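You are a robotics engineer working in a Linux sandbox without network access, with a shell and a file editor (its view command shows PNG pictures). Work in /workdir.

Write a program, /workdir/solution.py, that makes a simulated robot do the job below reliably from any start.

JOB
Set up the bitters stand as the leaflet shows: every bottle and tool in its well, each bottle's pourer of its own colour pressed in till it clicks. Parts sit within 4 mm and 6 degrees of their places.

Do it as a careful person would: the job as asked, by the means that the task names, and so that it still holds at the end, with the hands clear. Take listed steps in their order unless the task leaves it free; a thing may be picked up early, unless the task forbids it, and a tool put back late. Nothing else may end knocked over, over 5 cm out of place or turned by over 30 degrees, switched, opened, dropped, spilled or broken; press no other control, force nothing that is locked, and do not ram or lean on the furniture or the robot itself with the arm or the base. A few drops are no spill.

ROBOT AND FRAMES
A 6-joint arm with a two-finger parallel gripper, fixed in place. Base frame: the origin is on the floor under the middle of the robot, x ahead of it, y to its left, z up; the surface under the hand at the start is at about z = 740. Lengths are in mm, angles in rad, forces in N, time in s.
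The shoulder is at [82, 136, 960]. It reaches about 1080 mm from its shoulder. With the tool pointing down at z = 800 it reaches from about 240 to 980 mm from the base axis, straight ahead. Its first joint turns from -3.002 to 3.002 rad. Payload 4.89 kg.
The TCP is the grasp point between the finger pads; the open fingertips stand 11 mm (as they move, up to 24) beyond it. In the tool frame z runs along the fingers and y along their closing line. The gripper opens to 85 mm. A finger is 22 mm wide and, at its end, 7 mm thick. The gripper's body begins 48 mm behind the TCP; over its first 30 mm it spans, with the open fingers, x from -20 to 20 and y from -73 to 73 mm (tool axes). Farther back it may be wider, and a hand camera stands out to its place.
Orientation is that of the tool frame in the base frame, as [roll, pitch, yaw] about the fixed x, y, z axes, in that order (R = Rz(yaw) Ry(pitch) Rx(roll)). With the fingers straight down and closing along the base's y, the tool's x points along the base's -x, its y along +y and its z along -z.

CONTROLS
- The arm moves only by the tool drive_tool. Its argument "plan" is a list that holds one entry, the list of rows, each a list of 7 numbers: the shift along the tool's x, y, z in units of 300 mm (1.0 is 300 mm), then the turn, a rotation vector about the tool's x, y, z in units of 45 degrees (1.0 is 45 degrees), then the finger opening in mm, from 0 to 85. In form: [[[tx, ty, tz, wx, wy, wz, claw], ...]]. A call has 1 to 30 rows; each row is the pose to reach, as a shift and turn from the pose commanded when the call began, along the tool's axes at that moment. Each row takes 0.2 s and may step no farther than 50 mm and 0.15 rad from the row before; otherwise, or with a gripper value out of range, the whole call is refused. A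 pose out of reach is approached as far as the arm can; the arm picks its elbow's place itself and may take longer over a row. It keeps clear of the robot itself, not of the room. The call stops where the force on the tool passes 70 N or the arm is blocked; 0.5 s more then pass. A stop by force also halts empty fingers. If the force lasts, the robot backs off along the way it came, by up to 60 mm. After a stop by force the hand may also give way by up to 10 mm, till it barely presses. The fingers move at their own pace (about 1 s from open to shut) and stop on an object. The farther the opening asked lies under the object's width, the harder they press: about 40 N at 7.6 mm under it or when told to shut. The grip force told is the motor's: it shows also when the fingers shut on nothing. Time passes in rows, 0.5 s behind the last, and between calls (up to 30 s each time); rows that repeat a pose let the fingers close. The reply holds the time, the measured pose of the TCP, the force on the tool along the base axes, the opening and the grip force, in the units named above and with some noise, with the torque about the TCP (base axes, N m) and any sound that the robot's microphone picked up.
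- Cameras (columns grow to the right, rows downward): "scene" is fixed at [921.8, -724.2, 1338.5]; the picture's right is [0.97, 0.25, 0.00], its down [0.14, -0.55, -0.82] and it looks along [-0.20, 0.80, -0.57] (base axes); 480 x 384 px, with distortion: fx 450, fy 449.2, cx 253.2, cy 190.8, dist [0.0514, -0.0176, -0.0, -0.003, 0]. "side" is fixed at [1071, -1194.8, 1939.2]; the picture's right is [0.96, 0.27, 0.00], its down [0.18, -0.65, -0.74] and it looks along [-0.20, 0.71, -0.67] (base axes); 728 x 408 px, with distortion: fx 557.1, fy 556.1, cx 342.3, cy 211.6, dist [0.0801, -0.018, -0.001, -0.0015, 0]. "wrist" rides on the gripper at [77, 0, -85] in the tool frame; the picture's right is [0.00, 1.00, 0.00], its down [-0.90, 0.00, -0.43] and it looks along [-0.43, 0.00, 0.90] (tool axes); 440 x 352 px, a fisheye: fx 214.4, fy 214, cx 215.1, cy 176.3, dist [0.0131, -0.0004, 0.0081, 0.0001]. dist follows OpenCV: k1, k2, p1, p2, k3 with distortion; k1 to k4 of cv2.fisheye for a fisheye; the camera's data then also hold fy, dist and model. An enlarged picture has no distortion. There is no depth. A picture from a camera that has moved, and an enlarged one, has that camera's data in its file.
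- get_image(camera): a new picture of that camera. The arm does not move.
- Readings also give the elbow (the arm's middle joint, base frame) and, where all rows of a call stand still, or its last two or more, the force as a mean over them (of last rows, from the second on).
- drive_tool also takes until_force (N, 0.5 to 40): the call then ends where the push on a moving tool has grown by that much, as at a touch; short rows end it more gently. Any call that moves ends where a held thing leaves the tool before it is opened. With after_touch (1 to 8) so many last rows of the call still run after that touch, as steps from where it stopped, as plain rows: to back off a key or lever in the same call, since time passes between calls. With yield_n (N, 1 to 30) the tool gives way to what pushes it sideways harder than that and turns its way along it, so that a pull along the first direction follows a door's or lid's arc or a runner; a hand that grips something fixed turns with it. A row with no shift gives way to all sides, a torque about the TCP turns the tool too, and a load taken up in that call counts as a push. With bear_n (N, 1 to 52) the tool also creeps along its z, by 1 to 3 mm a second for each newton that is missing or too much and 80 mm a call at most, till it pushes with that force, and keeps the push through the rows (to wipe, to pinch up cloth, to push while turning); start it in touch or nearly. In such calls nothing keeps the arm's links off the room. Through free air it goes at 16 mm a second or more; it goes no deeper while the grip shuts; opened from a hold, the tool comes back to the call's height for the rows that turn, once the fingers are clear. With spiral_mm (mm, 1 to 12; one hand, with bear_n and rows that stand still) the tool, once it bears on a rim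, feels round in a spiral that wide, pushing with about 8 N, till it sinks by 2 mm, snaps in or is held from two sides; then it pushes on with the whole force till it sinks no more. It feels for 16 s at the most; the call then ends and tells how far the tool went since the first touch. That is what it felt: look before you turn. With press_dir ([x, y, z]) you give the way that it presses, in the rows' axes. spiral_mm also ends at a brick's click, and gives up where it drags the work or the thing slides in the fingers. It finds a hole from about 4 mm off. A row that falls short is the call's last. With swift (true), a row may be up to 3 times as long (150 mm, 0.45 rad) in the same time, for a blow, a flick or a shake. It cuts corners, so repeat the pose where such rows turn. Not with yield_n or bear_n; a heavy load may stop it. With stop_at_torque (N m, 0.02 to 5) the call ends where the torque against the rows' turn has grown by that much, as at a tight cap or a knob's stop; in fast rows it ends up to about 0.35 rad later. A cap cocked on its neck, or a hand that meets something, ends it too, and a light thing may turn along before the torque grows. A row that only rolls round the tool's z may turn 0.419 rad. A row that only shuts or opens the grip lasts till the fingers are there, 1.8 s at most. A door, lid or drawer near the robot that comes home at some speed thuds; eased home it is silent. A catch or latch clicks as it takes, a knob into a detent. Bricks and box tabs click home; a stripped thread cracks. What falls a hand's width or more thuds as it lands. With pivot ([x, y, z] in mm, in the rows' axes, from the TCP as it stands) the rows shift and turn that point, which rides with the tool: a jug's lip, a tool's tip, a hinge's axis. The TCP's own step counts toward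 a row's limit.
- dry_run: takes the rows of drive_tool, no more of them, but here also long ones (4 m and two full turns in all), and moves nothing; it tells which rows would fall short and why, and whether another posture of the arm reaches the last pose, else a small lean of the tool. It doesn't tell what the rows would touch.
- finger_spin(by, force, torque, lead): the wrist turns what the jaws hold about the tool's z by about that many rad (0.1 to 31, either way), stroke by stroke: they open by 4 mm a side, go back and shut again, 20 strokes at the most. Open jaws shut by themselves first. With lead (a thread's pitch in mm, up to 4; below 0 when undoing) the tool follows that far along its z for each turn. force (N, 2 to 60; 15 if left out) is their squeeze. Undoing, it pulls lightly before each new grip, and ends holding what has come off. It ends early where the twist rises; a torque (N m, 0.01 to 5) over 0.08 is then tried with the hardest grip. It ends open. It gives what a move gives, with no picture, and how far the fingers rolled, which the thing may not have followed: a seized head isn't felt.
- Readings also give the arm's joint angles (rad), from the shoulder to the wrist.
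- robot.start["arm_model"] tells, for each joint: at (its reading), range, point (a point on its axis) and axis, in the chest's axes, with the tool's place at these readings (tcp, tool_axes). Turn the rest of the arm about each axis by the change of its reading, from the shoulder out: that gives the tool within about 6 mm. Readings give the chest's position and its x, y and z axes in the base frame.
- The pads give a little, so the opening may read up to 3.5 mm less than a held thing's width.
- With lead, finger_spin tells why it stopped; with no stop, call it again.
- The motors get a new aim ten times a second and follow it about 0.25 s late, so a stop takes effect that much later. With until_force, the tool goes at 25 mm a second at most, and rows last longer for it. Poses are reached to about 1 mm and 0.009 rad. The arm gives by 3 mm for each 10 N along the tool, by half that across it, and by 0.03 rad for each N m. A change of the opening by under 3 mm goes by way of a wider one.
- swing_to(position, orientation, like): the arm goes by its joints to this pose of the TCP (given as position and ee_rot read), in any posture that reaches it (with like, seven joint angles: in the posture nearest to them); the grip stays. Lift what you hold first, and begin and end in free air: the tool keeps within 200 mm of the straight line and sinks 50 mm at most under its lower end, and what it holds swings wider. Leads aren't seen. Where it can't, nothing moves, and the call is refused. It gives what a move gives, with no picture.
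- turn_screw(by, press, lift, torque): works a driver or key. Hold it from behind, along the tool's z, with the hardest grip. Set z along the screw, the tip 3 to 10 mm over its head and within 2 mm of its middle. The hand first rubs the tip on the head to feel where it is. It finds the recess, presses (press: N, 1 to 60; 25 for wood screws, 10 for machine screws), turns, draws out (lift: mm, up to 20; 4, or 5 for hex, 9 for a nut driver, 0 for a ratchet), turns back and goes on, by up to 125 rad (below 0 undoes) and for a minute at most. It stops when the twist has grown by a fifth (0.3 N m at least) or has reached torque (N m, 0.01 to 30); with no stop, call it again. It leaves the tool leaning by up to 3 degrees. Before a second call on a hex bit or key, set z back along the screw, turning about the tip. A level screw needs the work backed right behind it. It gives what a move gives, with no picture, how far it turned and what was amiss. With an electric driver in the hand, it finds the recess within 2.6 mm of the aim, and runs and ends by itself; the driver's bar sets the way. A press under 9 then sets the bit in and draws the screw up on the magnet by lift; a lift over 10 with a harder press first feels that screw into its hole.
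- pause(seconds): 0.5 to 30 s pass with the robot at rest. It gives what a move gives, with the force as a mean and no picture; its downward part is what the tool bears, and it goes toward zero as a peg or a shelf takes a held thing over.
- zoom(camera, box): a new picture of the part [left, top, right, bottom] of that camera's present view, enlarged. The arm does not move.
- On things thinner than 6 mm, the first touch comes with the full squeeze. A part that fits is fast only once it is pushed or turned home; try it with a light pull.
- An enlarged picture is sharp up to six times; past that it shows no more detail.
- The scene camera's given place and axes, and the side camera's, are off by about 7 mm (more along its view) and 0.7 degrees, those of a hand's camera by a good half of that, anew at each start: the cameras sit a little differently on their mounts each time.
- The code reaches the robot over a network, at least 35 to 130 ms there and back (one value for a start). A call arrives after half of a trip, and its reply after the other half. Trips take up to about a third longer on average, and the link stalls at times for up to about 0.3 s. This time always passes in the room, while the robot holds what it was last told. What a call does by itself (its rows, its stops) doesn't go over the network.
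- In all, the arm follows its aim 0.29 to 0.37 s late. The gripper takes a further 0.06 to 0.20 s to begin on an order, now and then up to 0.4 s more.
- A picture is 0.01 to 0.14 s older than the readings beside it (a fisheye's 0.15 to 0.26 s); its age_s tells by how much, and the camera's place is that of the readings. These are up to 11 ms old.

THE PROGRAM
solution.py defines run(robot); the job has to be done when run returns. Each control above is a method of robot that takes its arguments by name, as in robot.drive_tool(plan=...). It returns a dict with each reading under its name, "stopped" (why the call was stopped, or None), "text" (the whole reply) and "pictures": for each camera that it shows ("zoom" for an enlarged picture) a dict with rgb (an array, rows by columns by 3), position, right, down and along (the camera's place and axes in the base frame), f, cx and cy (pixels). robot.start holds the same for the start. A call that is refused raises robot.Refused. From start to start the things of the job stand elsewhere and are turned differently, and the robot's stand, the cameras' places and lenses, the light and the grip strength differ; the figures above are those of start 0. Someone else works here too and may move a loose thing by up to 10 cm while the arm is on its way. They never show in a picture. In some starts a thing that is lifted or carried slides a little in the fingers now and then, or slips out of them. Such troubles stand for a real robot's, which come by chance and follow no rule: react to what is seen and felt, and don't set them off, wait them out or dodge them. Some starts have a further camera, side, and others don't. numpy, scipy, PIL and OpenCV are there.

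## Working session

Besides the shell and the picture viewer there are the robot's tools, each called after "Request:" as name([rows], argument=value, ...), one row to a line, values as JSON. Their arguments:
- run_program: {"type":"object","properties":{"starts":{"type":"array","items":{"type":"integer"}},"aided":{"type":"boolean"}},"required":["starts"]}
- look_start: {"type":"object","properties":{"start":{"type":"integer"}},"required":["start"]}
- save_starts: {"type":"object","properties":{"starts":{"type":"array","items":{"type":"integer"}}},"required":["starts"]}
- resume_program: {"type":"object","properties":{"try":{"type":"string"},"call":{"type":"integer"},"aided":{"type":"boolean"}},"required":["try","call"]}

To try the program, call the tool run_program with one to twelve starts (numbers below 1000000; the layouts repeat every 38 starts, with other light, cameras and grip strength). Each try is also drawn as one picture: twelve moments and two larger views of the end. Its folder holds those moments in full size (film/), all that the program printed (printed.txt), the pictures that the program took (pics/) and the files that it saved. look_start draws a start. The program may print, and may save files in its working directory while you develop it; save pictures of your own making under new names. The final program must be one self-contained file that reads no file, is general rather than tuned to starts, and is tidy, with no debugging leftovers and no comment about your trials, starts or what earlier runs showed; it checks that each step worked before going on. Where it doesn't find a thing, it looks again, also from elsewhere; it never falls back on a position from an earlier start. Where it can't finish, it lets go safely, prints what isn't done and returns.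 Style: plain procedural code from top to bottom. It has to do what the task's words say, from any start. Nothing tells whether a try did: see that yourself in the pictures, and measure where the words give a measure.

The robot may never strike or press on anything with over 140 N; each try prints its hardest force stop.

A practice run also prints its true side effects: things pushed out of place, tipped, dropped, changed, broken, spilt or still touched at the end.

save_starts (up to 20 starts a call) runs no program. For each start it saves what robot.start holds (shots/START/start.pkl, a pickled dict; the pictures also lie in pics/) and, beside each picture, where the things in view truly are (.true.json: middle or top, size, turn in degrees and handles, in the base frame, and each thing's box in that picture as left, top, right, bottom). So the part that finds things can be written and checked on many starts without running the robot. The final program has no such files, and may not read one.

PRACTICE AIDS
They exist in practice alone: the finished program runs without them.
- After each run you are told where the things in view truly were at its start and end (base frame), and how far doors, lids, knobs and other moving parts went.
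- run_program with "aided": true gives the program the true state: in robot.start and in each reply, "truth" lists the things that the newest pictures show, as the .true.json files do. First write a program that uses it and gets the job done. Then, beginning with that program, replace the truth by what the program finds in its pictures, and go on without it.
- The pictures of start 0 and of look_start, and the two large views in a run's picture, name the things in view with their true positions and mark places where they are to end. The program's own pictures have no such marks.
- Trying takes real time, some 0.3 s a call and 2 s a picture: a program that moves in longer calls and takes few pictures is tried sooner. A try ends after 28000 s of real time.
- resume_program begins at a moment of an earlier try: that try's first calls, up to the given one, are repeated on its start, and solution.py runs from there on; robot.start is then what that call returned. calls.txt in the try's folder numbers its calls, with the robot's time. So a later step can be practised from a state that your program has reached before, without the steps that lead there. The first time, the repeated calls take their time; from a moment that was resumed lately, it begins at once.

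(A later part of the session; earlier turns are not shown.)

```bash
cd /workdir && wc -l src/*.py && cat src/g_job.py
```

```text
  294 src/a_geometry.py
   39 src/b_camera.py
  268 src/c_colours.py
  328 src/d_edges.py
  293 src/e_motion.py
  164 src/f_plans.py
  528 src/g_job.py
 1914 total


# ---------------------------------------------------------------- keeping track of things

def look(job, camera, points=None, border=0.0):
    """A list with a new picture, enlarged on the points if there are any; empty if the camera cannot show them."""
    if camera not in job["mounts"]:
        return []
    view = picture(job, camera) if points is None else close_up(job, camera, points, border)
    return [sort_colours(view, job["world"])] if view else []


def survey(job, whole=True, enlarged=False):
    """Pictures from all round the stand: of the whole table, enlarged ones of the stand, or both."""
    views, target = [], points_of("stand", job["world"]["stand"])
    poses = survey_poses(job["world"]["stand"], 0 if enlarged else job["surveys"])
    job["surveys"] += 1
    if poses and gap(job["tcp"], poses[-1])[1] < gap(job["tcp"], poses[0])[1]:
        poses.reverse()
    for k, T in enumerate(poses):
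        travel(job, T)
        for camera in ("wrist", "scene") if k in (0, len(poses) - 1) else ("wrist",):
            views += look(job, camera) if whole else []
            views += look(job, camera, target, 40) if enlarged else []
    return views


def locate_fixed(name, views, world, middle, span):
    """Searches for the stand, the block or the leaflet. Returns its pose and the share of outline confirmed."""
    others, best = solids_but(world, name), (-np.inf, None, 0)
    for score, T in itertools.islice(find_fixed(name, views, [] if name == "stand" else others, middle, span), 12):
        T, share = fit_edges(name, T, views, others, (20, 20, 1e-3, 1e-5, 1e-5, 0.1), (14, 10, 7, 5, 3, 2))
        best = (score * share, T, share) if score * share > best[0] else best
        if best[2] > 0.6:
            break
    return best[1:]


def find_stand(job):
    """Finds the stand and learns from it how the cameras sit. Returns the pictures taken, or None."""
    world = job["world"]
    views = [sort_colours(make_view(job, camera, shot), {}) for camera, shot in job["lenses"].items()]
    drive(job, [shifted(job["aim"], max(0, TABLE + 315 - job["aim"][2, 3]) * UP)])
    for bearing in (0.0, -0.5, 0.5, 0.0):
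        guesses = [next(find_fixed("stand", [view], [], (650, 0), 450)) for view in views]
        world["stand"] = max((T for _, T in guesses), key=lambda T: sum(
            score ** 2 for score, other in guesses if gap(T, other)[0] < 60 and gap(T, other)[1] < 0.2))
        job["mounts"] = {camera: np.eye(4) for camera in job["lenses"]}
        views = survey(job, enlarged=True)
        by_hand, by_scene = ([view for view in views if view["camera"] == camera] for camera in ("wrist", "scene"))
        stand = next(find_fixed("stand", by_hand, [], world["stand"][:3, 3], 60))[1]
        if by_scene:
            seen = next(find_fixed("stand", by_scene, [], stand[:3, 3], 70))[1]
            ways = [unit(apply(inverse(by_scene[0]["pose"]) @ T, STAND_HEIGHT * UP)) for T in (seen, stand)]
            job["mounts"]["scene"] = pose(turn=turn_between(*ways))
        world["stand"], shares = calibrate(stand, [view for view in views if "model" not in view], job["mounts"])
        if shares.get("wrist", 0) > 0.7:
            job["mounts"] = {camera: job["mounts"][camera] for camera in shares if shares[camera] > 0.6}
            views = [dict(view, pose=view["given"] @ job["mounts"][view["camera"]])
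                     for view in views if view["camera"] in job["mounts"]]
            for camera in job["mounts"]:
                greys = [table_grey(view, world) for view in views if view["camera"] == camera]
                job["greys"][camera] = np.median(greys, 0)
            return [sort_colours(view, world) for view in views]
        world.clear()
        job["mounts"] = {camera: np.eye(4) for camera in job["lenses"]}
        travel(job, tool_pose((600 * np.cos(bearing), 600 * np.sin(bearing), TABLE + 400), bearing + np.pi))
        views = [view for camera in job["lenses"] for view in look(job, camera)]
    return None


def take_stock(job):
    """Finds everything on the table. Returns whether the stand is there."""
    world, views = job["world"], find_stand(job)
    if views is None:
        return False
    for name in ("leaflet", "block"):
        T, share = locate_fixed(name, views, world, world["stand"][:3, 3], 450)
        if share < 0.55:
            T, share = locate_fixed(name, views + survey(job), world, world["stand"][:3, 3], 450)
        if share > 0.45:
            world[name] = T
    scores = search_parts(PARTS, [sort_colours(view, world) for view in views], world)
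    for name in PARTS:
        if name in world and scores[name] < 0.55 and not examine(job, name):
            search_elsewhere(job, name)
    on_table = [T[:3, 3] for name, T in world.items() if name != "leaflet"]
    on_table += list(apply(world["stand"], grid((-155, 155), (-80, 80), 0)))
    job["ground"] = ConvexHull(np.array(on_table)[:, :2]).equations
    return True


def search_again(job, names):
    """Searches the whole table for parts that are not where they were."""
    views = survey(job)
    check_fixed(job, views)
    search_parts(set(names) | set(check_parts(job, views)), views, job["world"], job["hints"])


def search_elsewhere(job, name):
    """Searches for a part that a close look did not show where it seemed to be."""
    if name in job["world"]:
        job["hints"].append((name, middle_of(name, job["world"].pop(name)), 0.45))
    search_again(job, [name])


def shown(name, T, views, world):
    """The share of a thing's upper half that each of the views shows."""
    points = points_of(name, T)
    points = points[points[:, 2] >= np.median(points[:, 2])]
    return [in_sight(view, points + UP, solids_but(world, name))[1].mean() for view in views]


def check_fixed(job, views):
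    """Follows the stand, the block and the leaflet, with what stands in them, if they have been moved."""
    world = job["world"]
    for name in [name for name in world if name not in PARTS and sum(shown(name, world[name], views, world)) > 1.2]:
        share = fit_edges(name, world[name], views, solids_but(world, name), (1, 1, 1e-3, 1e-5, 1e-5, 0.005), (3, 2))[1]
        if share < 0.35:
            T, better = locate_fixed(name, views, world, world[name][:3, 3], 130)
            if better > 0.6 and sum(shown(name, T, views, world)) > 1.2 and gap(T, world[name])[1] < 0.8:
                body, change = solids_of(name, world[name])[0], T @ inverse(world[name])
                for other in [name] + [part for part in PARTS if part in world and part != job["held"]]:
                    if other == name or distance(body, world[other][None, :3, 3] * [1, 1, 0] + (TABLE + 9) * UP)[0] < 0:
                        world[other] = change @ world[other]


def check_parts(job, views):
    """The loose parts that the views do not show where they were."""
    world, lost = job["world"], []
    for name in PARTS:
        if name in world and name != job["held"] and name not in job["seated"]:
            open_views = [view for view, share in zip(views, shown(name, world[name], views, world)) if share > 0.7]
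            score = likeness(name, middle_of(name, world[name]), open_views, world)
            here = score(world[name])
            best, T = climb(lambda T: np.nan_to_num(score(T)), world[name], [slide((8, 0, 0)), slide((0, 8, 0))], 2)
            if here < 0.2 or gap(T, world[name])[0] > 10 and best > here + 0.2:
                lost.append(name)
    return lost


def stand_has_moved(views, world):
    views = [view for view, share in zip(views, shown("stand", world["stand"], views, world)) if share > 0.5]
    others = solids_but(world, "stand")
    return bool(views and fit_edges("stand", world["stand"], views, others, SHIFT_ONLY, (3, 2))[1] < 0.35)


def watch(job, cameras=("wrist", "scene")):
    """Looks round for things that have been moved and finds them again. Returns whether there were any."""
    world, before = job["world"], dict(job["world"])
    views = [view for camera in cameras for view in look(job, camera)]
    doubted = set(check_parts(job, views) + ["stand"] * stand_has_moved(views, world)) - job["hard to see"]
    if doubted:
        search_again(job, doubted - {"stand"})
    found_moved = {name for name in before if gap(before[name], world[name])[0] > 6}
    job["hard to see"] |= doubted - found_moved
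    return bool(found_moved)


def study(job, name, views):
    """Adds a close picture of a part to the views and measures it anew. Returns whether its pose is sure."""
    world = job["world"]
    views += look(job, "wrist", points_of(name, world[name]), 20)
    sureness, T = measure(name, middle_of(name, world[name]), views[-3:], world)
    if sureness > 0.4:
        world[name] = T
    return sureness > (0.7 if len(views) < 2 else 0.5) and (len(views) > 1 or lean(T) < 0.01)


def change_viewpoint(job, name, views):
    target = points_of(name, job["world"][name])
    ways = [unit(target.mean(0) - view["pose"][:3, 3]) for view in views]
    return any(travel(job, T) for T in itertools.islice(viewpoints(job, name, target, ways), 6))


def examine(job, name, views=None):
    """Looks at a part from up to three sides. Returns whether it is there."""
    views = [] if views is None else views
    while len(views) < 3:
        count = len(views)
        if change_viewpoint(job, name, views) and study(job, name, views):
            return True
        if len(views) == count:
            break
    return False


def is_on_seat(name, world):
    if name not in world or host_of(name) not in world:
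        return False
    return lean(world[name]) < 0.06 and gap(world[name], seat_of(name, world))[0] < 3.5


def spout_error(name, world):
    return wrap(heading(world["stand"]) - heading(world[name]))


# ---------------------------------------------------------------- handling a part

def reach_for(job, name, choose):
    """Brings the hand above a part and measures it from there. choose(sure) gives a plan as plan_move does.
    Returns the plan that holds now (or None), and whether the part has been seen well."""
    views, sure, stay = [], False, None
    for _ in range(8):
        plan = choose(sure)
        if sure and (plan is None or stay is job["aim"] and all(np.less(gap(above(plan[1]), stay), (30, 0.3)))):
            return plan, True
        if not (plan and (sure or not views) and ready_hand(job, plan)):
            if len(views) > 3 or not change_viewpoint(job, name, views):
                break
        stay, before = job["aim"], job["world"][name]
        watch(job, ["wrist"] if views else ["wrist", "scene"])
        if gap(before, job["world"][name])[0] > 6:
            views, sure = [], False
        elif stay is job["aim"]:
            sure = study(job, name, views)
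    return None, False


def ready_hand(job, plan):
    if not travel(job, above(plan[1])):
        return False
    set_claw(job, plan[3])
    return True


def rise(job):
    drive(job, [raised(job["aim"], NEAR), above(job["aim"])], step=20, rest=3)


def grip(job, name, plan):
    """Comes down on a part and shuts the fingers on it. Returns whether they hold it; if not, the hand is clear."""
    _, tool, width, opening = plan
    drive(job, [above(tool)], rest=1)
    set_claw(job, opening)
    for goal in (raised(tool, NEAR), tool):
        if drive(job, [goal], step=12, until_force=8) and gap(job["tcp"], goal)[0] > 3:
            rise(job)
            return False
        settle(job, goal, tip_reach(width) * UP, 0.8 if opening > width + 12 else 0.4)
    set_claw(job, 0)
    if not -5 < job["width"] - width < 7 or job["width"] < 3:
        let_go(job, opening)
        return False
    held = inverse(job["tcp"]) @ job["world"][name]
    job["held"], job["origin"] = name, job["world"][name]
    job["pinch"] = apply(inverse(job["world"][name]) @ tool, (tip_reach(width) - 6) * UP)
    job["in_hand"] = shifted(held, (0, -apply(held, job["pinch"])[1], 0))
    return True


def let_go(job, opening):
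    """Opens the fingers and takes the hand up."""
    if job["held"] and job["width"] > 3:
        job["world"][job["held"]] = job["tcp"] @ job["in_hand"]
    job["held"] = None
    set_claw(job, min(opening, 85))
    rise(job)


def check_hold(job, also=()):
    """Measures how the part lies in the fingers now. Returns the picture, or nothing if the part is gone."""
    name, world = job["held"], job["world"]
    if job["width"] < 3:
        return []
    world[name] = job["tcp"] @ job["in_hand"]
    views = look(job, "wrist", np.vstack([points_of(name, world[name]), *also]), 12)
    sureness, T = fit_held(name, views, world, job["tcp"], job["pinch"])
    if sureness > 0.4:
        world[name], job["in_hand"] = T, inverse(job["tcp"]) @ T
    return views


def carry(job, seats, depth):
    """Takes the held part to just over one of the seats(), which is depth deep. Returns that seat, or None."""
    name, world, seat = job["held"], job["world"], None
    host = host_of(name)
    for _ in range(7):
        mouth = [] if seat is None or not depth else [circle(*seat[:2, 3], seat[2, 3] + depth, 30, 8)[0]]
        views = check_hold(job, mouth)
        if not views:
            return None
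        there = seat is not None and np.linalg.norm((world[name] - seat)[:2, 3]) < 25
        moved_meanwhile = there and watch(job, ["wrist"])
        if there and depth and not moved_meanwhile:
            world[host] = fit_edges(host, world[host], views, solids_but(world, host), (1, 1, 0.1, 1e-5, 1e-5, 1e-4),
                                    (2.5, 1.5, 1, 0.8))[0]
        seat = plan_release(name, job["in_hand"], job["width"], seats(), world, job["tcp"], 1.6)[1]
        if seat is None:
            return None
        goal = shifted(seat, (depth + 22 if depth else LOW) * UP) @ inverse(job["in_hand"])
        if there and not moved_meanwhile and all(np.less(gap(goal, job["tcp"]), (30, 0.3))):
            return seat
        if not travel(job, goal, halt=True):  # the hold is checked once more before the part is raised
            seat = None
    return None


def lower(job, seat, force, beyond=3.0, **options):
    """Takes the held part straight down to the seat's height till it is stopped. Returns how much is left."""
    left = (job["tcp"] @ job["in_hand"] - seat)[2, 3]
    drive(job, [shifted(job["aim"], -(left + beyond) * UP)], step=5, until_force=force, **options)
    return (job["tcp"] @ job["in_hand"] - seat)[2, 3]


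def insert(job, seat, depth):
    """Lowers the held part into its well or neck, feeling round if it meets the rim. Returns whether it is in."""
    offsets = [np.zeros(3)] + [point for radius in (1.4, 2.8) for point in circle(0, 0, 0, radius, 2)[0][::2]]
    for count, offset in enumerate(offsets):
        start = shifted(seat, offset + (depth + 6) * UP) @ inverse(job["in_hand"])
        if count:
            drive(job, [shifted(job["aim"], (start[2, 3] - job["tcp"][2, 3] + 1) * UP)], rest=1)
        if count % 4 == 1:
            check_hold(job)
            start = shifted(seat, offset + (depth + 6) * UP) @ inverse(job["in_hand"])
        drive(job, [start], step=10, rest=1)
        settle(job, start, job["in_hand"][:3, 3], 0.35)
        left = lower(job, seat, 4)
        if job["width"] < 3:
            return False
        if left < depth - 5:
            if left > 3:
                lower(job, seat, 9, yield_n=2)
            return True
    rise(job)
    return False


def press(job, name):
    """Presses a pourer, held by its collar, into the neck till it clicks."""
    seat = seat_of(name, job["world"])
    for force in (12, 16):
        if any("snap" in sound or "click" in sound for sound in job["heard"]):
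            break
        lower(job, seat, force, beyond=2 + 0.7 * force)
    if any("snap" in sound or "click" in sound for sound in job["heard"]):
        job["clicked"].add(name)


def move_part(job, name, plan, seats, depth):
    """Picks a part up by the plan and sets it on one of the seats(). Returns whether all went as planned."""
    world = job["world"]
    if not grip(job, name, plan):
        return False
    width, job["heard"] = job["width"], []
    drive(job, [raised(job["aim"], lift_for(name, world[name], world))], step=10, rest=3)
    seat = carry(job, seats, depth)
    done = seat is not None and (insert(job, seat, depth) if depth else lower(job, seat, 3, beyond=5) < 5)
    if done and depth and kind_of(name) == "pourer":
        if width > 25:
            press(job, name)
        elif job["heard"]:
            job["clicked"].add(name)
    if not done and job["width"] > 3:
        put_back(job)
    slipped = job["width"] < 3
    if slipped:
        world[name] = standing(name, middle_of(name, job["tcp"] @ job["in_hand"]), world)
        job["hints"].append((name, middle_of(name, world[name]), 2.5))
    let_go(job, width + 11)
    if slipped:
        job["robot"].pause(seconds=2)
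        search_again(job, [name])
    elif done and depth:
        world[name] = pose(seat[:3, 3], (0, 0, heading(world[name])))
    return done


def put_back(job):
    """Sets the held part down on a free spot, or else where it was, or else on whatever is under it."""
    name, world, origin = job["held"], job["world"], job["origin"]
    spots = seats_aside(name, {**world, name: origin}, job["ground"]) + [(5, origin)]
    seat = plan_release(name, job["in_hand"], job["width"], spots, world, job["tcp"], 1.6)[1]
    seat = origin if seat is None else seat
    travel(job, shifted(seat, lift_for(name, seat, world) * UP) @ inverse(job["in_hand"]))
    if job["width"] > 3:
        lower(job, seat, 3, beyond=5)


def plan_twist(name, error, world, near):
    """A plan as from plan_move for turning a pourer in its bottle and pressing it; the turn stands for the cost."""
    (firm, loose), T = surroundings(world, name), world[name]
    options = [(cost + 0.5 * gap(tool, near)[1], tool) for cost, tool, width in grips_on(name, T) if width == 30]
    for share in (1, 0.5, 0.25):
        for cost, tool in sorted(options, key=lambda option: option[0])[:120]:
            sweep = [T @ pose(turn=(0, 0, part * share * error)) @ inverse(T) @ tool for part in np.linspace(0, 1, 7)]
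            rolls = [angles_for(step, 1) for step in sweep]
            if all(q is not None for q in rolls) and np.abs(np.diff([q[5] for q in rolls])).max() < 1:
                if all(crowding(step, 30, 42, firm, loose) < np.inf for step in sweep):
                    return share * error, tool, 30, 42
    return None


def twist_and_press(job, name):
    """Turns a pourer that stands in its bottle till the spout points as in the leaflet, and presses it home."""
    world = job["world"]
    error = spout_error(name, world)
    plan, _ = reach_for(job, name, lambda sure: plan_twist(name, error, world, job["tcp"]))
    if plan and is_on_seat(name, world) and grip(job, name, plan):
        T, job["heard"] = job["tcp"] @ job["in_hand"], []
        count = int(abs(plan[0]) / 0.1) + 1
        drive(job, [T @ pose(turn=(0, 0, plan[0] * (k + 1) / count)) @ inverse(T) @ job["aim"] for k in range(count)],
              stop_at_torque=0.6)
        if name not in job["clicked"]:
            press(job, name)
            job["presses"][name] += 1
        let_go(job, 42)
        world[name] = pose(T[:3, 3], (0, 0, heading(world[name])))


def make_room(job, name):
    """Puts aside a loose neighbour that keeps the hand from a part."""
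    world = job["world"]
    aside = seats_aside(name, world, job["ground"])
    neighbours = sorted((other for other in PARTS if other in world and other != name and not is_on_seat(other, world)),
                        key=lambda other: gap(world[other], world[name])[0])[:3]
    for left_out in [[other] for other in neighbours] + [neighbours[:2], neighbours]:
        without = {other: T for other, T in world.items() if other not in left_out}
        if left_out and any(plan_move(name, seats, without, job["tcp"]) for seats in (seats_for(name, world), aside)):
            for other in left_out:
                spots = seats_aside(other, world, job["ground"], shunned=world[name][:3, 3])
                plan, _ = reach_for(job, other, lambda sure: plan_move(other, spots, world, job["tcp"]))
                if plan:
                    move_part(job, other, plan, lambda: spots, 0)
                    return


def fetch(job, name):
    """One move of a part: to its seat if the hand can hold it for that, else first to a free spot."""
    world, way = job["world"], {}

    def choose(sure):
        way["aside"] = None
        plan = plan_move(name, seats_for(name, world), world, job["tcp"])
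        if sure and (plan is None or plan[0] > 9):
            if "spots" not in way or gap(way["from"], world[name])[1] > 0.3 and lean(world[name]) > 0.1:
                way["spots"], way["from"] = seats_aside(name, world, job["ground"]), world[name]
            other = plan_move(name, way["spots"], world, job["tcp"])
            if other and (plan is None or other[0] < plan[0] - 3):
                plan, way["aside"] = other, way["spots"]
        return plan
    plan, seen = reach_for(job, name, choose) if name in world else (None, False)
    job["misses"][name] = 0 if seen else job["misses"][name] + 1
    job["hints"] = [hint for hint in job["hints"] if hint[0] != name or not seen or hint[2] < 1]
    if not seen:
        search_elsewhere(job, name)
    elif is_on_seat(name, world):
        return
    elif plan is None:
        make_room(job, name)
    elif way["aside"]:
        move_part(job, name, plan, lambda: way["aside"], 0)
    else:
        depth = PLUG if kind_of(name) == "pourer" else STAND_HEIGHT - WELL_FLOOR
        move_part(job, name, plan, lambda: seats_for(name, world), depth)


def confirm_seated(job, name):
    """Looks whether a part sits in its place; a pourer must also have clicked and point the leaflet's way."""
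    world, views, pourer = job["world"], [], kind_of(name) == "pourer"
    if pourer:  # the spout's direction shows best from above, against its collar
        any(travel(job, T) for T in itertools.islice(overhead_views(job, apply(world[name], 45 * UP)), 6))
    if not (study(job, name, views) and is_on_seat(name, world) or examine(job, name, views)):
        world[name] = shifted(world[name], 4 * UP)
    pressed = name in job["clicked"] or job["presses"][name] > 1
    return is_on_seat(name, world) and (not pourer or pressed and abs(spout_error(name, world)) < 0.055)


def set_up(job, name):
    """Gets one part into its place, whatever it takes. Returns whether it is there."""
    world = job["world"]
    for _ in range(10):
        if job["misses"][name] > 4:
            world.pop(name, None)
        if job["misses"][name] > 4 or host_of(name) not in job["seated"] | {"stand"}:
            return False
        if is_on_seat(name, world) and confirm_seated(job, name):
            return True
        if is_on_seat(name, world) and kind_of(name) == "pourer":
            twist_and_press(job, name)
        else:
            fetch(job, name)
    return False


def review(job):
    """Looks at the whole stand once more and strikes off what is not in its place. Returns whether all is."""
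    world = job["world"]
    views = survey(job, whole=False, enlarged=True)
    check_fixed(job, views)
    for name in [name for name in ORDER if name in job["seated"]]:
        sureness, T = measure(name, middle_of(name, world[name]), views, world, rough=True)
        if sureness < 0.45 or not is_on_seat(name, {**world, name: T}):
            if not (examine(job, name) and is_on_seat(name, world)):
                job["seated"].discard(name)
                job["clicked"].discard(name)
                search_again(job, [name])
    return len(job["seated"]) == len(ORDER)


def guarded(job, step, *arguments):
    """Runs a step. If it breaks off, as on a refused move, puts down what is held and takes the hand clear."""
    try:
        return step(job, *arguments)
    except Exception as trouble:
        print("A step broke off:", trouble)
    job["aim"] = job["tcp"]
    with contextlib.suppress(job["robot"].Refused):
        if job["held"]:
            put_back(job)
        let_go(job, job["width"] + 11)
    return False


def run(robot):
    """Finds the kit, sets the parts in the leaflet's order and looks the stand over, three times at the most."""
    job = begin(robot)
    if not any(guarded(job, take_stock) for _ in range(2)):
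        print("Not done: the stand was not found, so nothing has been set up.")
        return
    for _ in range(3):
        for name in ORDER:
            if name not in job["seated"] and guarded(job, set_up, name):
                job["seated"].add(name)
        if guarded(job, review):
            print("Done: all parts are in their places.")
            return
    print("Not done:", ", ".join(name for name in ORDER if name not in job["seated"]) or "the last check")
```

```bash
cd /workdir && cat src/f_plans.py && cat src/e_motion.py
```

```text
# ---------------------------------------------------------------- planning grips

# Where a part may be held: height on its axis, width there, how far the fingertips pass it if the floor
# leaves them room, and reluctance.
GRIPS = {
    "bottle": [(116, 25, 10.5, 0), (60, 46, 10, 3), (25, 46, 10, 6)],
    "pourer": [(23.5, 30, 8, 0), (23.5, 30, 3.5, 0.7), (46, 9, 5, 5)],
    "thimble": [(63, 40, 10, 0), (42, 40, 8, 3), (16, 40, 8, 6)],
    "mister": [(60, 32, 11, 0), (89, 23, 9, 0.7), (20, 32, 11, 6)],
    "muddler": [(118, 21, 12, 0), (80, 19, 8, 3), (30, 24, 8, 6)],
}
YAWS = np.arange(24) * np.pi / 12
SKY = TABLE + 160  # above anything that stands loose on the table
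NEAR = 32.0  # how far over a part the hand stops to line up
LOW = 12.0  # how far over the table a part is carried where the way is free


def host_of(name):
    return name.split()[0] + " bottle" if kind_of(name) == "pourer" else "stand"


def seat_of(name, world):
    """The pose in which the leaflet shows a part."""
    if kind_of(name) == "pourer":
        return pose(apply(world[host_of(name)], (0, 0, 125 - PLUG)), (0, 0, heading(world["stand"])))
    return world["stand"] @ pose((*WELLS[name][:2], WELL_FLOOR))


def above(tool):
    """The pose above from which the hand looks down and comes down."""
    return raised(tool, max(45, SKY - apply(tool, hand_skin(40))[:, 2].min()))


def lift_for(name, T, world):
    """How far a part must rise from where it rests to be just clear of the table, the block or the stand."""
    return LOW + max(0, depth_in_floor(name, T, world))


def way_up(tool):
    """Poses on the way from the tool's to the one above it."""
    near = raised(tool, NEAR)
    yield from straight(tool, near, 12)
    yield from straight(near, above(tool), 20)


def surroundings(world, name):
    """The solids that the fingers may come very near to when at a part, and those that need more room."""
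    firm = {"stand", "block", host_of(name)} & set(world)
    return [solid for other in firm for solid in solids_of(other, world[other])], solids_but(world, name, *firm)


def crowding(tool, width, opening, firm, loose, slack=0.0):
    """How cramped it is for the hand to come down to a pose, shut and rise again; inf where it cannot."""
    angles = [angles_for(tool, 1 - slack / 2), angles_for(above(tool), 0.5)]
    if any(q is None for q in angles) or abs(angles[0][5] - angles[1][5]) > 1:
        return np.inf
    if apply(tool, hand_skin(round(width)))[:, 2].min() < TABLE + 2 - slack:
        return np.inf
    to_firm, to_loose = 5.0, 14.0
    for T, jaws in itertools.chain([(tool, opening), (tool, width)], zip(way_up(tool), itertools.repeat(opening))):
        points = hand_skin(round(jaws))
        to_firm, to_loose = clearance(T, points, firm, to_firm), clearance(T, points, loose, to_loose, table=False)
        if to_firm < 1.2 - slack or to_loose < 3 - slack:
            return np.inf
    return (5 - to_firm) / 3 + (14 - to_loose) ** 2 / 30 if arm_is_clear(angles[0], firm + loose) else np.inf


def grips_on(name, T):
    """All ways to hold a part at a pose, with the closing line level: (reluctance, tool pose, width)."""
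    axis, body = T[:3, 2], solids_of(name, T)[:len(STACK[kind_of(name)])]
    yaws = YAWS + heading(T) if lean(T) < 0.1 else np.arctan2(axis[1], axis[0]) + np.array([0, np.pi])
    floor = max(TABLE, points_of(name, T)[:, 2].min()) if kind_of(name) != "pourer" else -np.inf
    for height, width, depth, reluctance in GRIPS[kind_of(name)]:
        point = apply(T, (0, 0, height))
        for tilt in np.arange(-6, 7) * 0.15:
            passing = min(depth, max(-2, (point[2] - floor - 3 - 11 * abs(np.sin(tilt))) / np.cos(tilt)))
            tools = [tool_pose(point, yaw, tilt) @ pose((0, 0, passing - tip_reach(width))) for yaw in yaws]
            fits = [clearance(tool, hand_skin(width + 3), body, 2, table=False) > 0.3 for tool in tools[:2]]
            for k, tool in enumerate(tools):
                askew = abs(tool[:3, 1] @ T[:3, 0]) if width < 10 else 0  # a spout lies best flat between the pads
                if fits[k % 2]:
                    yield reluctance + tilt ** 2 + 0.3 * max(tilt, 0) + 12 * askew ** 2, tool, width
    if kind_of(name) == "pourer" and lean(T) > 1:  # where there is no room beside it: by the faces of the collar's rim
        for y in (axis, -axis):
            down = unit(axis * axis[2] - UP)
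            for tilt, aside in itertools.product((0, 0.15, -0.15, 0.3, -0.3), (0, 4, -4)):
                tool = pose(apply(T, (0, 0, 24.3)), np.c_[np.cross(y, down), y, down]) @ pose(turn=(0, tilt, 0))
                yield 3 + 2 * abs(tilt) + abs(aside) / 8, tool @ pose((aside, 0, -8.8 - tip_reach(12))), 12


def seats_for(name, world):
    """The part's seat in every turn, as (cost, pose); a pourer that points elsewhere must be turned afterwards."""
    return [(2.5 + abs(wrap(yaw)) / 2 if yaw and kind_of(name) == "pourer" else 0,
             seat_of(name, world) @ pose(turn=(0, 0, yaw))) for yaw in YAWS]


def plan_release(name, in_hand, width, seats, world, near, slack=0.0):
    """The best of the seats for a held part, as (cost, seat); the seat is None if none will do."""
    (firm, loose), best, roll = surroundings(world, name), (np.inf, None), roll_at(near)
    options = []
    for cost, seat in seats:
        q = angles_for(seat @ inverse(in_hand), 1 - slack / 2)
        if q is not None:
            options.append((cost + 0.15 * abs(q[5] - roll) + 3 * max(0, abs(q[5]) - 2.7), seat))
    for cost, seat in sorted(options, key=lambda option: option[0]):
        if cost < best[0] - 0.9:
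            cost += crowding(seat @ inverse(in_hand), width, width + 10, firm, loose, slack)
            best = (cost, seat) if cost < best[0] else best
    return best


def plan_move(name, seats, world, near):
    """The best grip to bring a part to one of the seats: (cost, tool pose, width, opening), or None."""
    (firm, loose), best, T, options = surroundings(world, name), (np.inf,), world[name], []
    for cost, tool, width in grips_on(name, T) if seats else ():
        slant = np.pi - lean(seats[0][1] @ inverse(T) @ tool)
        if slant < 1.15 and angles_for(tool, 1) is not None:
            options.append((cost + slant + 2 * slant ** 2 + 0.5 * gap(tool, near)[1], tool, width))
    for cost, tool, width in sorted(options, key=lambda option: option[0]):
        for spare, penalty in ((18, 0), (11, 0.5), (6, 1.5)):
            if cost + penalty < best[0] - 1.1:
                total = cost + penalty + crowding(tool, width, width + spare, firm, loose)
                if total < best[0] - 0.3:
                    total += plan_release(name, inverse(tool) @ T, width, seats, world, tool)[0]
                    best = (total, tool, width, width + spare) if total < best[0] else best
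    return best if np.isfinite(best[0]) else None


def free_spots(name, world, ground):
    """Open places on the table, well apart, the most open first."""
    points = grid(np.arange(200, 1000, 10), np.arange(-700, 700, 10), TABLE + 10)
    points = points[inside(ground, points) > 5]
    room = np.min([distance(solid, points + z * UP) for solid in solids_but(world, name) for z in (0, 90)], 0)
    worth = np.minimum(room, 80) - np.abs(np.linalg.norm(points[:, :2], axis=1) - 620) / 15
    spots = []
    for k in np.argsort(-worth):
        if room[k] > 36 and len(spots) < 5 and all(np.linalg.norm(points[k] - spot) > 60 for spot in spots):
            spots.append(points[k])
    return spots


def seats_aside(name, world, ground, shunned=None):
    """Free spots to put a part down on as it stands or lies now, from which it can go on to its seat."""
    T, kind, seats = world[name], kind_of(name), []
    if lean(T) < 0.1:
        resting = pose(turn=T[:3, :3])
    else:
        level = pose(max(radius for _, _, radius in STACK[kind]) * UP, turn_between(T[:3, 2], T[:3, 2] * [1, 1, 0]))
        resting = level @ pose(turn=T[:3, :3]) @ pose(-MIDDLE[kind] * UP)
    for rank, spot in enumerate(free_spots(name, world, ground)):
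        if shunned is not None and np.linalg.norm((spot - shunned)[:2]) < 170:
            continue
        for yaw in YAWS[::2]:
            seat = pose((spot[0], spot[1], TABLE), (0, 0, yaw)) @ resting
            onward = (0,) if lean(T) < 0.1 else plan_move(
                name, seats_for(name, world), {**world, name: seat}, tool_pose(spot, np.pi))
            if onward:
                seats.append((0.3 * rank + onward[0] / 2, seat))
        if len(seats) > 12:
            break
    least = min([cost for cost, _ in seats], default=0)
    return [(cost - least, seat) for cost, seat in seats]


# ---------------------------------------------------------------- moving

def take_readings(job, reply):
    job["tcp"] = pose(reply["position"], Rotation.from_euler("xyz", reply["ee_rot"]).as_matrix())
    job["width"] = reply["gripper_width"]
    job["force"] = np.array(reply.get("mean force") or reply["force"], float)


def blend(A, B, share):
    turn = Rotation.from_matrix(A[:3, :3].T @ B[:3, :3]).as_rotvec()
    return pose(A[:3, 3] + share * (B[:3, 3] - A[:3, 3]), A[:3, :3] @ pose(turn=share * turn)[:3, :3])


def gap(A, B):
    """The distance and the angle between two poses."""
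    cosine = (np.trace(A[:3, :3].T @ B[:3, :3]) - 1) / 2
    return np.linalg.norm(A[:3, 3] - B[:3, 3]), np.arccos(np.clip(cosine, -1, 1))


def drive(job, path, step=40.0, rest=2, **options):
    """Takes the tool through the poses, at most step mm a row. Returns why it stopped early, or None."""
    poses, last = [], job["aim"]
    for T in path:
        far, angle = gap(last, T)
        count = max(1, int(np.ceil(max(far / step, angle / 0.13))))
        poses += [blend(last, T, (k + 1) / count) for k in range(count)]
        last = T
    poses += [last] * rest
    while poses:
        batch, poses = (poses, []) if len(poses) <= 22 else (poses[:18], poses[18:])
        steps = [inverse(job["aim"]) @ T for T in batch]
        rows = [(T[:3, 3] / 300).tolist() + (Rotation.from_matrix(T[:3, :3]).as_rotvec() / (np.pi / 4)).tolist()
                + [float(job["claw"])] for T in steps]
        reply = job["robot"].drive_tool(plan=[rows], **options)
        take_readings(job, reply)
        job["heard"] += [text for text in reply["text"].splitlines() if text.startswith("heard")]
        if reply["stopped"]:
            job["aim"] = job["tcp"]
            return reply["stopped"]
        job["aim"] = batch[-1]
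    if np.linalg.norm(job["force"] - [0, 0, np.clip(job["force"][2], -3, 0)]) < 2:
        job["aim"] = blend(job["aim"], job["tcp"], 0.3 if gap(job["aim"], job["tcp"])[0] < 3.5 else 1.0)
    return None


def set_claw(job, opening):
    rows = 3 + int(abs(min(opening, 85) - job["width"]) / 15)
    job["claw"] = opening
    drive(job, [], rest=rows)


def settle(job, goal, point=(0, 0, 0), tolerance=0.5):
    """Nudges the tool till a point that rides with it stands where it would at the goal, seen from above."""
    for attempt in range(10):
        error = apply(goal, point) - apply(job["tcp"], point)
        if np.hypot(error[0], error[1]) < tolerance + 0.04 * attempt and abs(error[2]) < 1.2:
            return
        if drive(job, [shifted(job["aim"], error * (0.9 if attempt < 2 else 0.6))], rest=1):
            return


def load_points(job):
    """Points on the hand and on what it holds, in the tool frame."""
    points = hand_skin(round(job["width"]))
    if job["held"]:
        points = np.vstack([points] + [skin(s, 6) for s in solids_of(job["held"], job["in_hand"])])
    return points


def obstacles(job):
    return solids_but(job["world"], job["held"])


def swing(A, B):
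    """Poses from A to B with all joints turning evenly, or None."""
    qa, qb = angles_for(A), angles_for(B)
    if qa is None or qb is None:
        return None
    far, angle = gap(A, B)
    count = int(max(far / 18, angle / 0.11, abs(qa[5] - qb[5]) / 0.11)) + 1
    return [arm_points(qa + (qb - qa) * (k + 1) / count)[4] for k in range(count - 1)] + [B]


def straight(A, B, spacing=12):
    count = int(gap(A, B)[0] / spacing) + 1
    return [blend(A, B, (k + 1) / count) for k in range(count)]


def is_clear(path, points, solids, margin, with_arm=True):
    for T in path[::-1]:
        q = angles_for(T)
        if q is None or clearance(T, points, solids, margin + 1) < margin:
            return False
    return not with_arm or all(arm_is_clear(angles_for(T), solids) for T in path[::-3])


def raised(T, rise):
    """A pose raised by so much; near the end of the arm's reach the wrist leans in as far as it must."""
    sideways = unit(np.cross(T[:3, 3], UP))
    options = (pose(T[:3, 3] + rise * UP, tilt * sideways) @ pose(turn=T[:3, :3]) for tilt in np.arange(0, 0.4, 0.03))
    return next((option for option in options if angles_for(option, 0.5) is not None), shifted(T, rise * UP))


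def route(job, goal, margin=18.0):
    """The lowest clear way to a pose: up, across and down. Returns its poses, or None."""
    start, points, solids = job["aim"], load_points(job), obstacles(job)
    for height in np.arange(max(start[2, 3], goal[2, 3]), 1230, 20):
        A, B = raised(start, height - start[2, 3]), raised(goal, height - goal[2, 3])
        for pull in (0, 60, 140):
            if pull and height < 980:
                break
            via = [shifted(T, -pull * unit(T[:3, 3] * [1, 1, 0])) for T in (A, B)] if pull else []
            legs = [swing(a, b) for a, b in zip([A] + via, via + [B])]
            if None in legs:
                continue
            across = [T for leg in legs for T in leg]
            if is_clear(across, points, solids, margin):
                if all(is_clear(straight(low, high), points, solids, min(6.0, clearance(low, points, solids) - 1))
                       for low, high in ((start, A), (goal, B))):
                    return [A] + across[1::2] + [B, goal]
    return None


def inside(ground, places):
    """How far places lie within the ground: the outline, as line equations, of what is known to be table."""
    return -(places[..., :2] @ ground[:, :2].T + ground[:, 2]).max(-1)


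def low_route(job, goal, cell=20.0, level=25.0):
    """The way to carry a part that keeps it low and well over the table: round other things rather than over them.
    It is the cheapest path through nodes of (steps along, steps aside, steps up). Returns its poses, or None."""
    start, points, solids = job["aim"], load_points(job), obstacles(job)
    direct, aside = swing(start, goal), unit(np.cross(UP, (goal - start)[:3, 3]))
    if direct is None:
        return None
    direct = [shifted(T, (goal - T)[2, 3] * UP) for T in [start] + direct]
    first, last = (0, 0, int(np.ceil((start - goal)[2, 3] / level - 0.16))), (len(direct) - 1, 0, 0)

    @functools.cache
    def at(node):
        """The tool's pose at a node, the room round it, and the risk of being there."""
        T = shifted(direct[node[0]], cell * node[1] * aside + level * node[2] * UP)
        room = -1e3 if angles_for(T) is None else min(clearance(T, points, solids, 30, table=False),
                                                      2.5 * (apply(T, points)[:, 2].min() - TABLE))
        ends = apply(T @ job["in_hand"], [(0, 0, 0), STACK[kind_of(job["held"])][-1][1] * UP])
        fall, edge = ends[:, 2].min() - TABLE, max(0, 40 - inside(job["ground"], ends.mean(0)))
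        return T, room, (1 + (fall / 45) ** 2) * (1 + edge / 25) * (1 + max(0, 22 - room) / 10)
    queue, came_from, least_room = [(0, 0, first, first)], {}, min(6, at(first)[1], at(last)[1]) - 1
    while queue and last not in came_from and len(came_from) < 3000:
        _, cost, node, before = heapq.heappop(queue)
        if node in came_from:
            continue
        came_from[node], (T, room, risk) = before, at(node)
        for step in itertools.product((0, 1), (0, -1, 1), (0, -1, 1)):
            then = tuple(a + b for a, b in zip(node, step))
            if then in came_from or then[0] > last[0] or abs(then[1]) > 9 or not min(first[2], 0) <= then[2] < 12:
                continue
            next_T, next_room, next_risk = at(then)
            far, at_end = np.dot(gap(T, next_T), (1, 40)), then[:2] in (first[:2], last[:2])
            if (next_room > least_room if at_end and then[:2] == node[:2] else
                    next_room > (8 if at_end else 15) and room > 8 and room + next_room > far + 14):
                total = cost + (far - level * abs(step[2]) / 2) * (risk + next_risk) / 2 * any(step[:2])
                total += 2 * level * abs(step[2])
                left = np.linalg.norm((goal - next_T)[:2, 3])
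                ahead = 1.8 * left + (at(last)[2] - 1.8) * min(left, 70) + 2 * level * abs(then[2])
                heapq.heappush(queue, (total + ahead, total, then, node))
    if last not in came_from:
        return None
    nodes = [last]
    while nodes[0] != first:
        nodes.insert(0, came_from[nodes[0]])
    path = [at(node)[0] for node in nodes]
    return path if all(arm_is_clear(angles_for(T), solids) for T in path) else None


def travel(job, goal, halt=False):
    """Goes to a pose in free air; with halt only as far as its way runs level. Returns whether it got there."""
    path = job["held"] and low_route(job, goal) or route(job, goal)
    if path is None:
        return False
    level = list(itertools.takewhile(lambda T: T[2, 3] < path[0][2, 3] + 5, path))
    if halt and gap(level[0], level[-1])[0] > 45:
        path = level
    drive(job, path, rest=3, **({"step": 23, "until_force": 6} if job["held"] else {"step": 42}))
    return gap(job["tcp"], goal)[0] < 8


# ---------------------------------------------------------------- taking pictures

def make_view(job, camera, shot):
    """A picture together with its camera's corrected pose and the solids of the robot that may hide things in it."""
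    view = dict(shot, camera=camera, given=camera_pose(shot))
    view["pose"] = view["given"] @ job["mounts"][camera]
    view["usual grey"] = job["greys"].get(camera)
    view["lab"] = cv2.cvtColor(shot["rgb"].astype(np.float32) / 255, cv2.COLOR_RGB2Lab)
    view["tcp"] = view["given"] @ inverse(job["eye"]) if camera == "wrist" else job["tcp"]
    hand, q = moved(view["tcp"], hand_solids(job["width"])), angles_for(job["tcp"])
    view["robot"] = hand[:-3] if camera == "wrist" else hand + (arm_solids(q) if q is not None else [])
    return view


def lens_at(job, camera, tcp):
    """A camera's data for the tool at a pose, with no picture taken."""
    lens = dict(job["lenses"][camera])
    lens["pose"] = (tcp @ job["eye"] if camera == "wrist" else camera_pose(lens)) @ job["mounts"][camera]
    return lens


def picture(job, camera):
    return make_view(job, camera, job["robot"].get_image(camera=camera)["pictures"][camera])


def close_up(job, camera, points, border=0.0):
    """An enlarged picture that holds the points and a border of so many mm; None if they are out of view."""
    lens = lens_at(job, camera, job["tcp"])
    pixels = project(lens, points)
    pixels = pixels[in_frame(lens, pixels, -40)]
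    if not len(pixels):
        return None
    rows, columns = lens["rgb"].shape[:2]
    middle = (pixels.min(0) + pixels.max(0)) / 2
    half = np.ptp(pixels, axis=0) / 2 + border * lens["f"] / np.linalg.norm(np.mean(points, 0) - lens["pose"][:3, 3])
    half = np.maximum(half, 36)
    low = np.clip(middle - half, 0, [columns - 40, rows - 40])
    high = np.clip(middle + half, low + 40, [columns, rows])
    reply = job["robot"].zoom(camera=camera, box=[int(v) for v in (*low, *high)])
    return make_view(job, camera, reply["pictures"]["zoom"])


def points_of(name, T):
    return np.vstack([skin(solid, 8 if name in PARTS else 30) for solid in solids_of(name, T)])


def viewpoints(job, name, target, seen_from=()):
    """Clear tool poses for the hand camera to see a part's points from, best first; the directions in
    seen_from are shunned."""
    middle, roll = target.mean(0), roll_at(job["tcp"])
    others, options = solids_but(job["world"], name), []
    for yaw in np.arange(0, 2 * np.pi, np.pi / 6):
        for tilt, slant in ((0, 0.15), (0, 0.45), (0.3, 0.3), (0.55, 0.2)):
            for far in (190, 240, 300, 360):
                far += np.ptp(target[:, 2]) / 2
                T = tool_pose((0, 0, 0), yaw, tilt)
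                way = T[:3, :3] @ [-np.sin(slant), 0, np.cos(slant)]
                T[:3, 3] = middle - far * way - T[:3, :3] @ job["eye"][:3, 3]
                q = angles_for(T, 1)
                if q is not None:
                    cost = far / 100 + 2 * abs(tilt + slant - 0.45) + tilt + 0.15 * abs(q[5] - roll)
                    cost += sum(5 * max(0, 0.7 - np.arccos(np.clip(way @ other, -1, 1))) for other in seen_from)
                    cost += 8 * np.mean(first_hit(others, apply(T, job["eye"][:3, 3]), target[::5]) < 0.99)
                    options.append((cost, T))
    points, solids = load_points(job), obstacles(job)
    for _, T in sorted(options, key=lambda option: option[0]):
        if is_clear([T], points, solids, 25):
            yield T


def overhead_views(job, target):
    """Clear tool poses with the hand camera straight above a point, the nearest in turn first."""
    points, solids, roll = load_points(job), obstacles(job), roll_at(job["tcp"])
    for far, tilt in itertools.product((150, 190), (0, -0.25, -0.5, 0.2)):
        options = [tool_pose(target + far * UP, yaw, tilt) @ pose(-job["eye"][:3, 3]) for yaw in YAWS]
        for T in sorted(options, key=lambda T: abs(roll_at(T) - roll)):
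            if angles_for(T, 1) is not None and is_clear([T], points, solids, 20):
                yield T


def begin(robot):
    """The record of the job: the robot's state, where things are ("world") and what has been done."""
    start = robot.start
    job = {"robot": robot, "world": {}, "held": None, "heard": [], "claw": 85.0, "lenses": start["pictures"],
           "mounts": {camera: np.eye(4) for camera in start["pictures"]}, "seated": set(), "clicked": set(),
           "presses": Counter(), "misses": Counter(), "hints": [], "surveys": 0, "greys": {}, "hard to see": set()}
    take_readings(job, start)
    job["aim"] = job["tcp"]
    job["eye"] = inverse(job["tcp"]) @ camera_pose(start["pictures"]["wrist"])
    return job


def survey_poses(stand, count):
    """Poses above everything, from which the hand camera sees the stand and all around it from four sides.
    They differ with the count, so that a second search looks from elsewhere."""
    along = stand[:3, 0]
    front = np.cross(UP, along) * -np.sign(np.cross(UP, along) @ stand[:3, 3])
    poses, middle = [], stand[:3, 3] + (0, 60, -60)[count % 3] * along + (0, 40, 70)[count % 3] * front
    for a, f, side in ((0, 130, front), (260, 50, along + front), (0, -40, -front), (-260, 50, front - along)):
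        place = (middle + a * along + f * front - 77 * unit(side)) * [1, 1, 0] + (TABLE + 315) * UP
        options = [tool_pose(place - pull * unit(place * [1, 1, 0]), np.arctan2(side[1], side[0]) + turn)
                   for pull in range(0, 400, 20) for turn in (0, 0.35, -0.35)]
        poses += [T for T in options if angles_for(T, 1) is not None][:1]
    return sorted(poses, key=roll_at)
```

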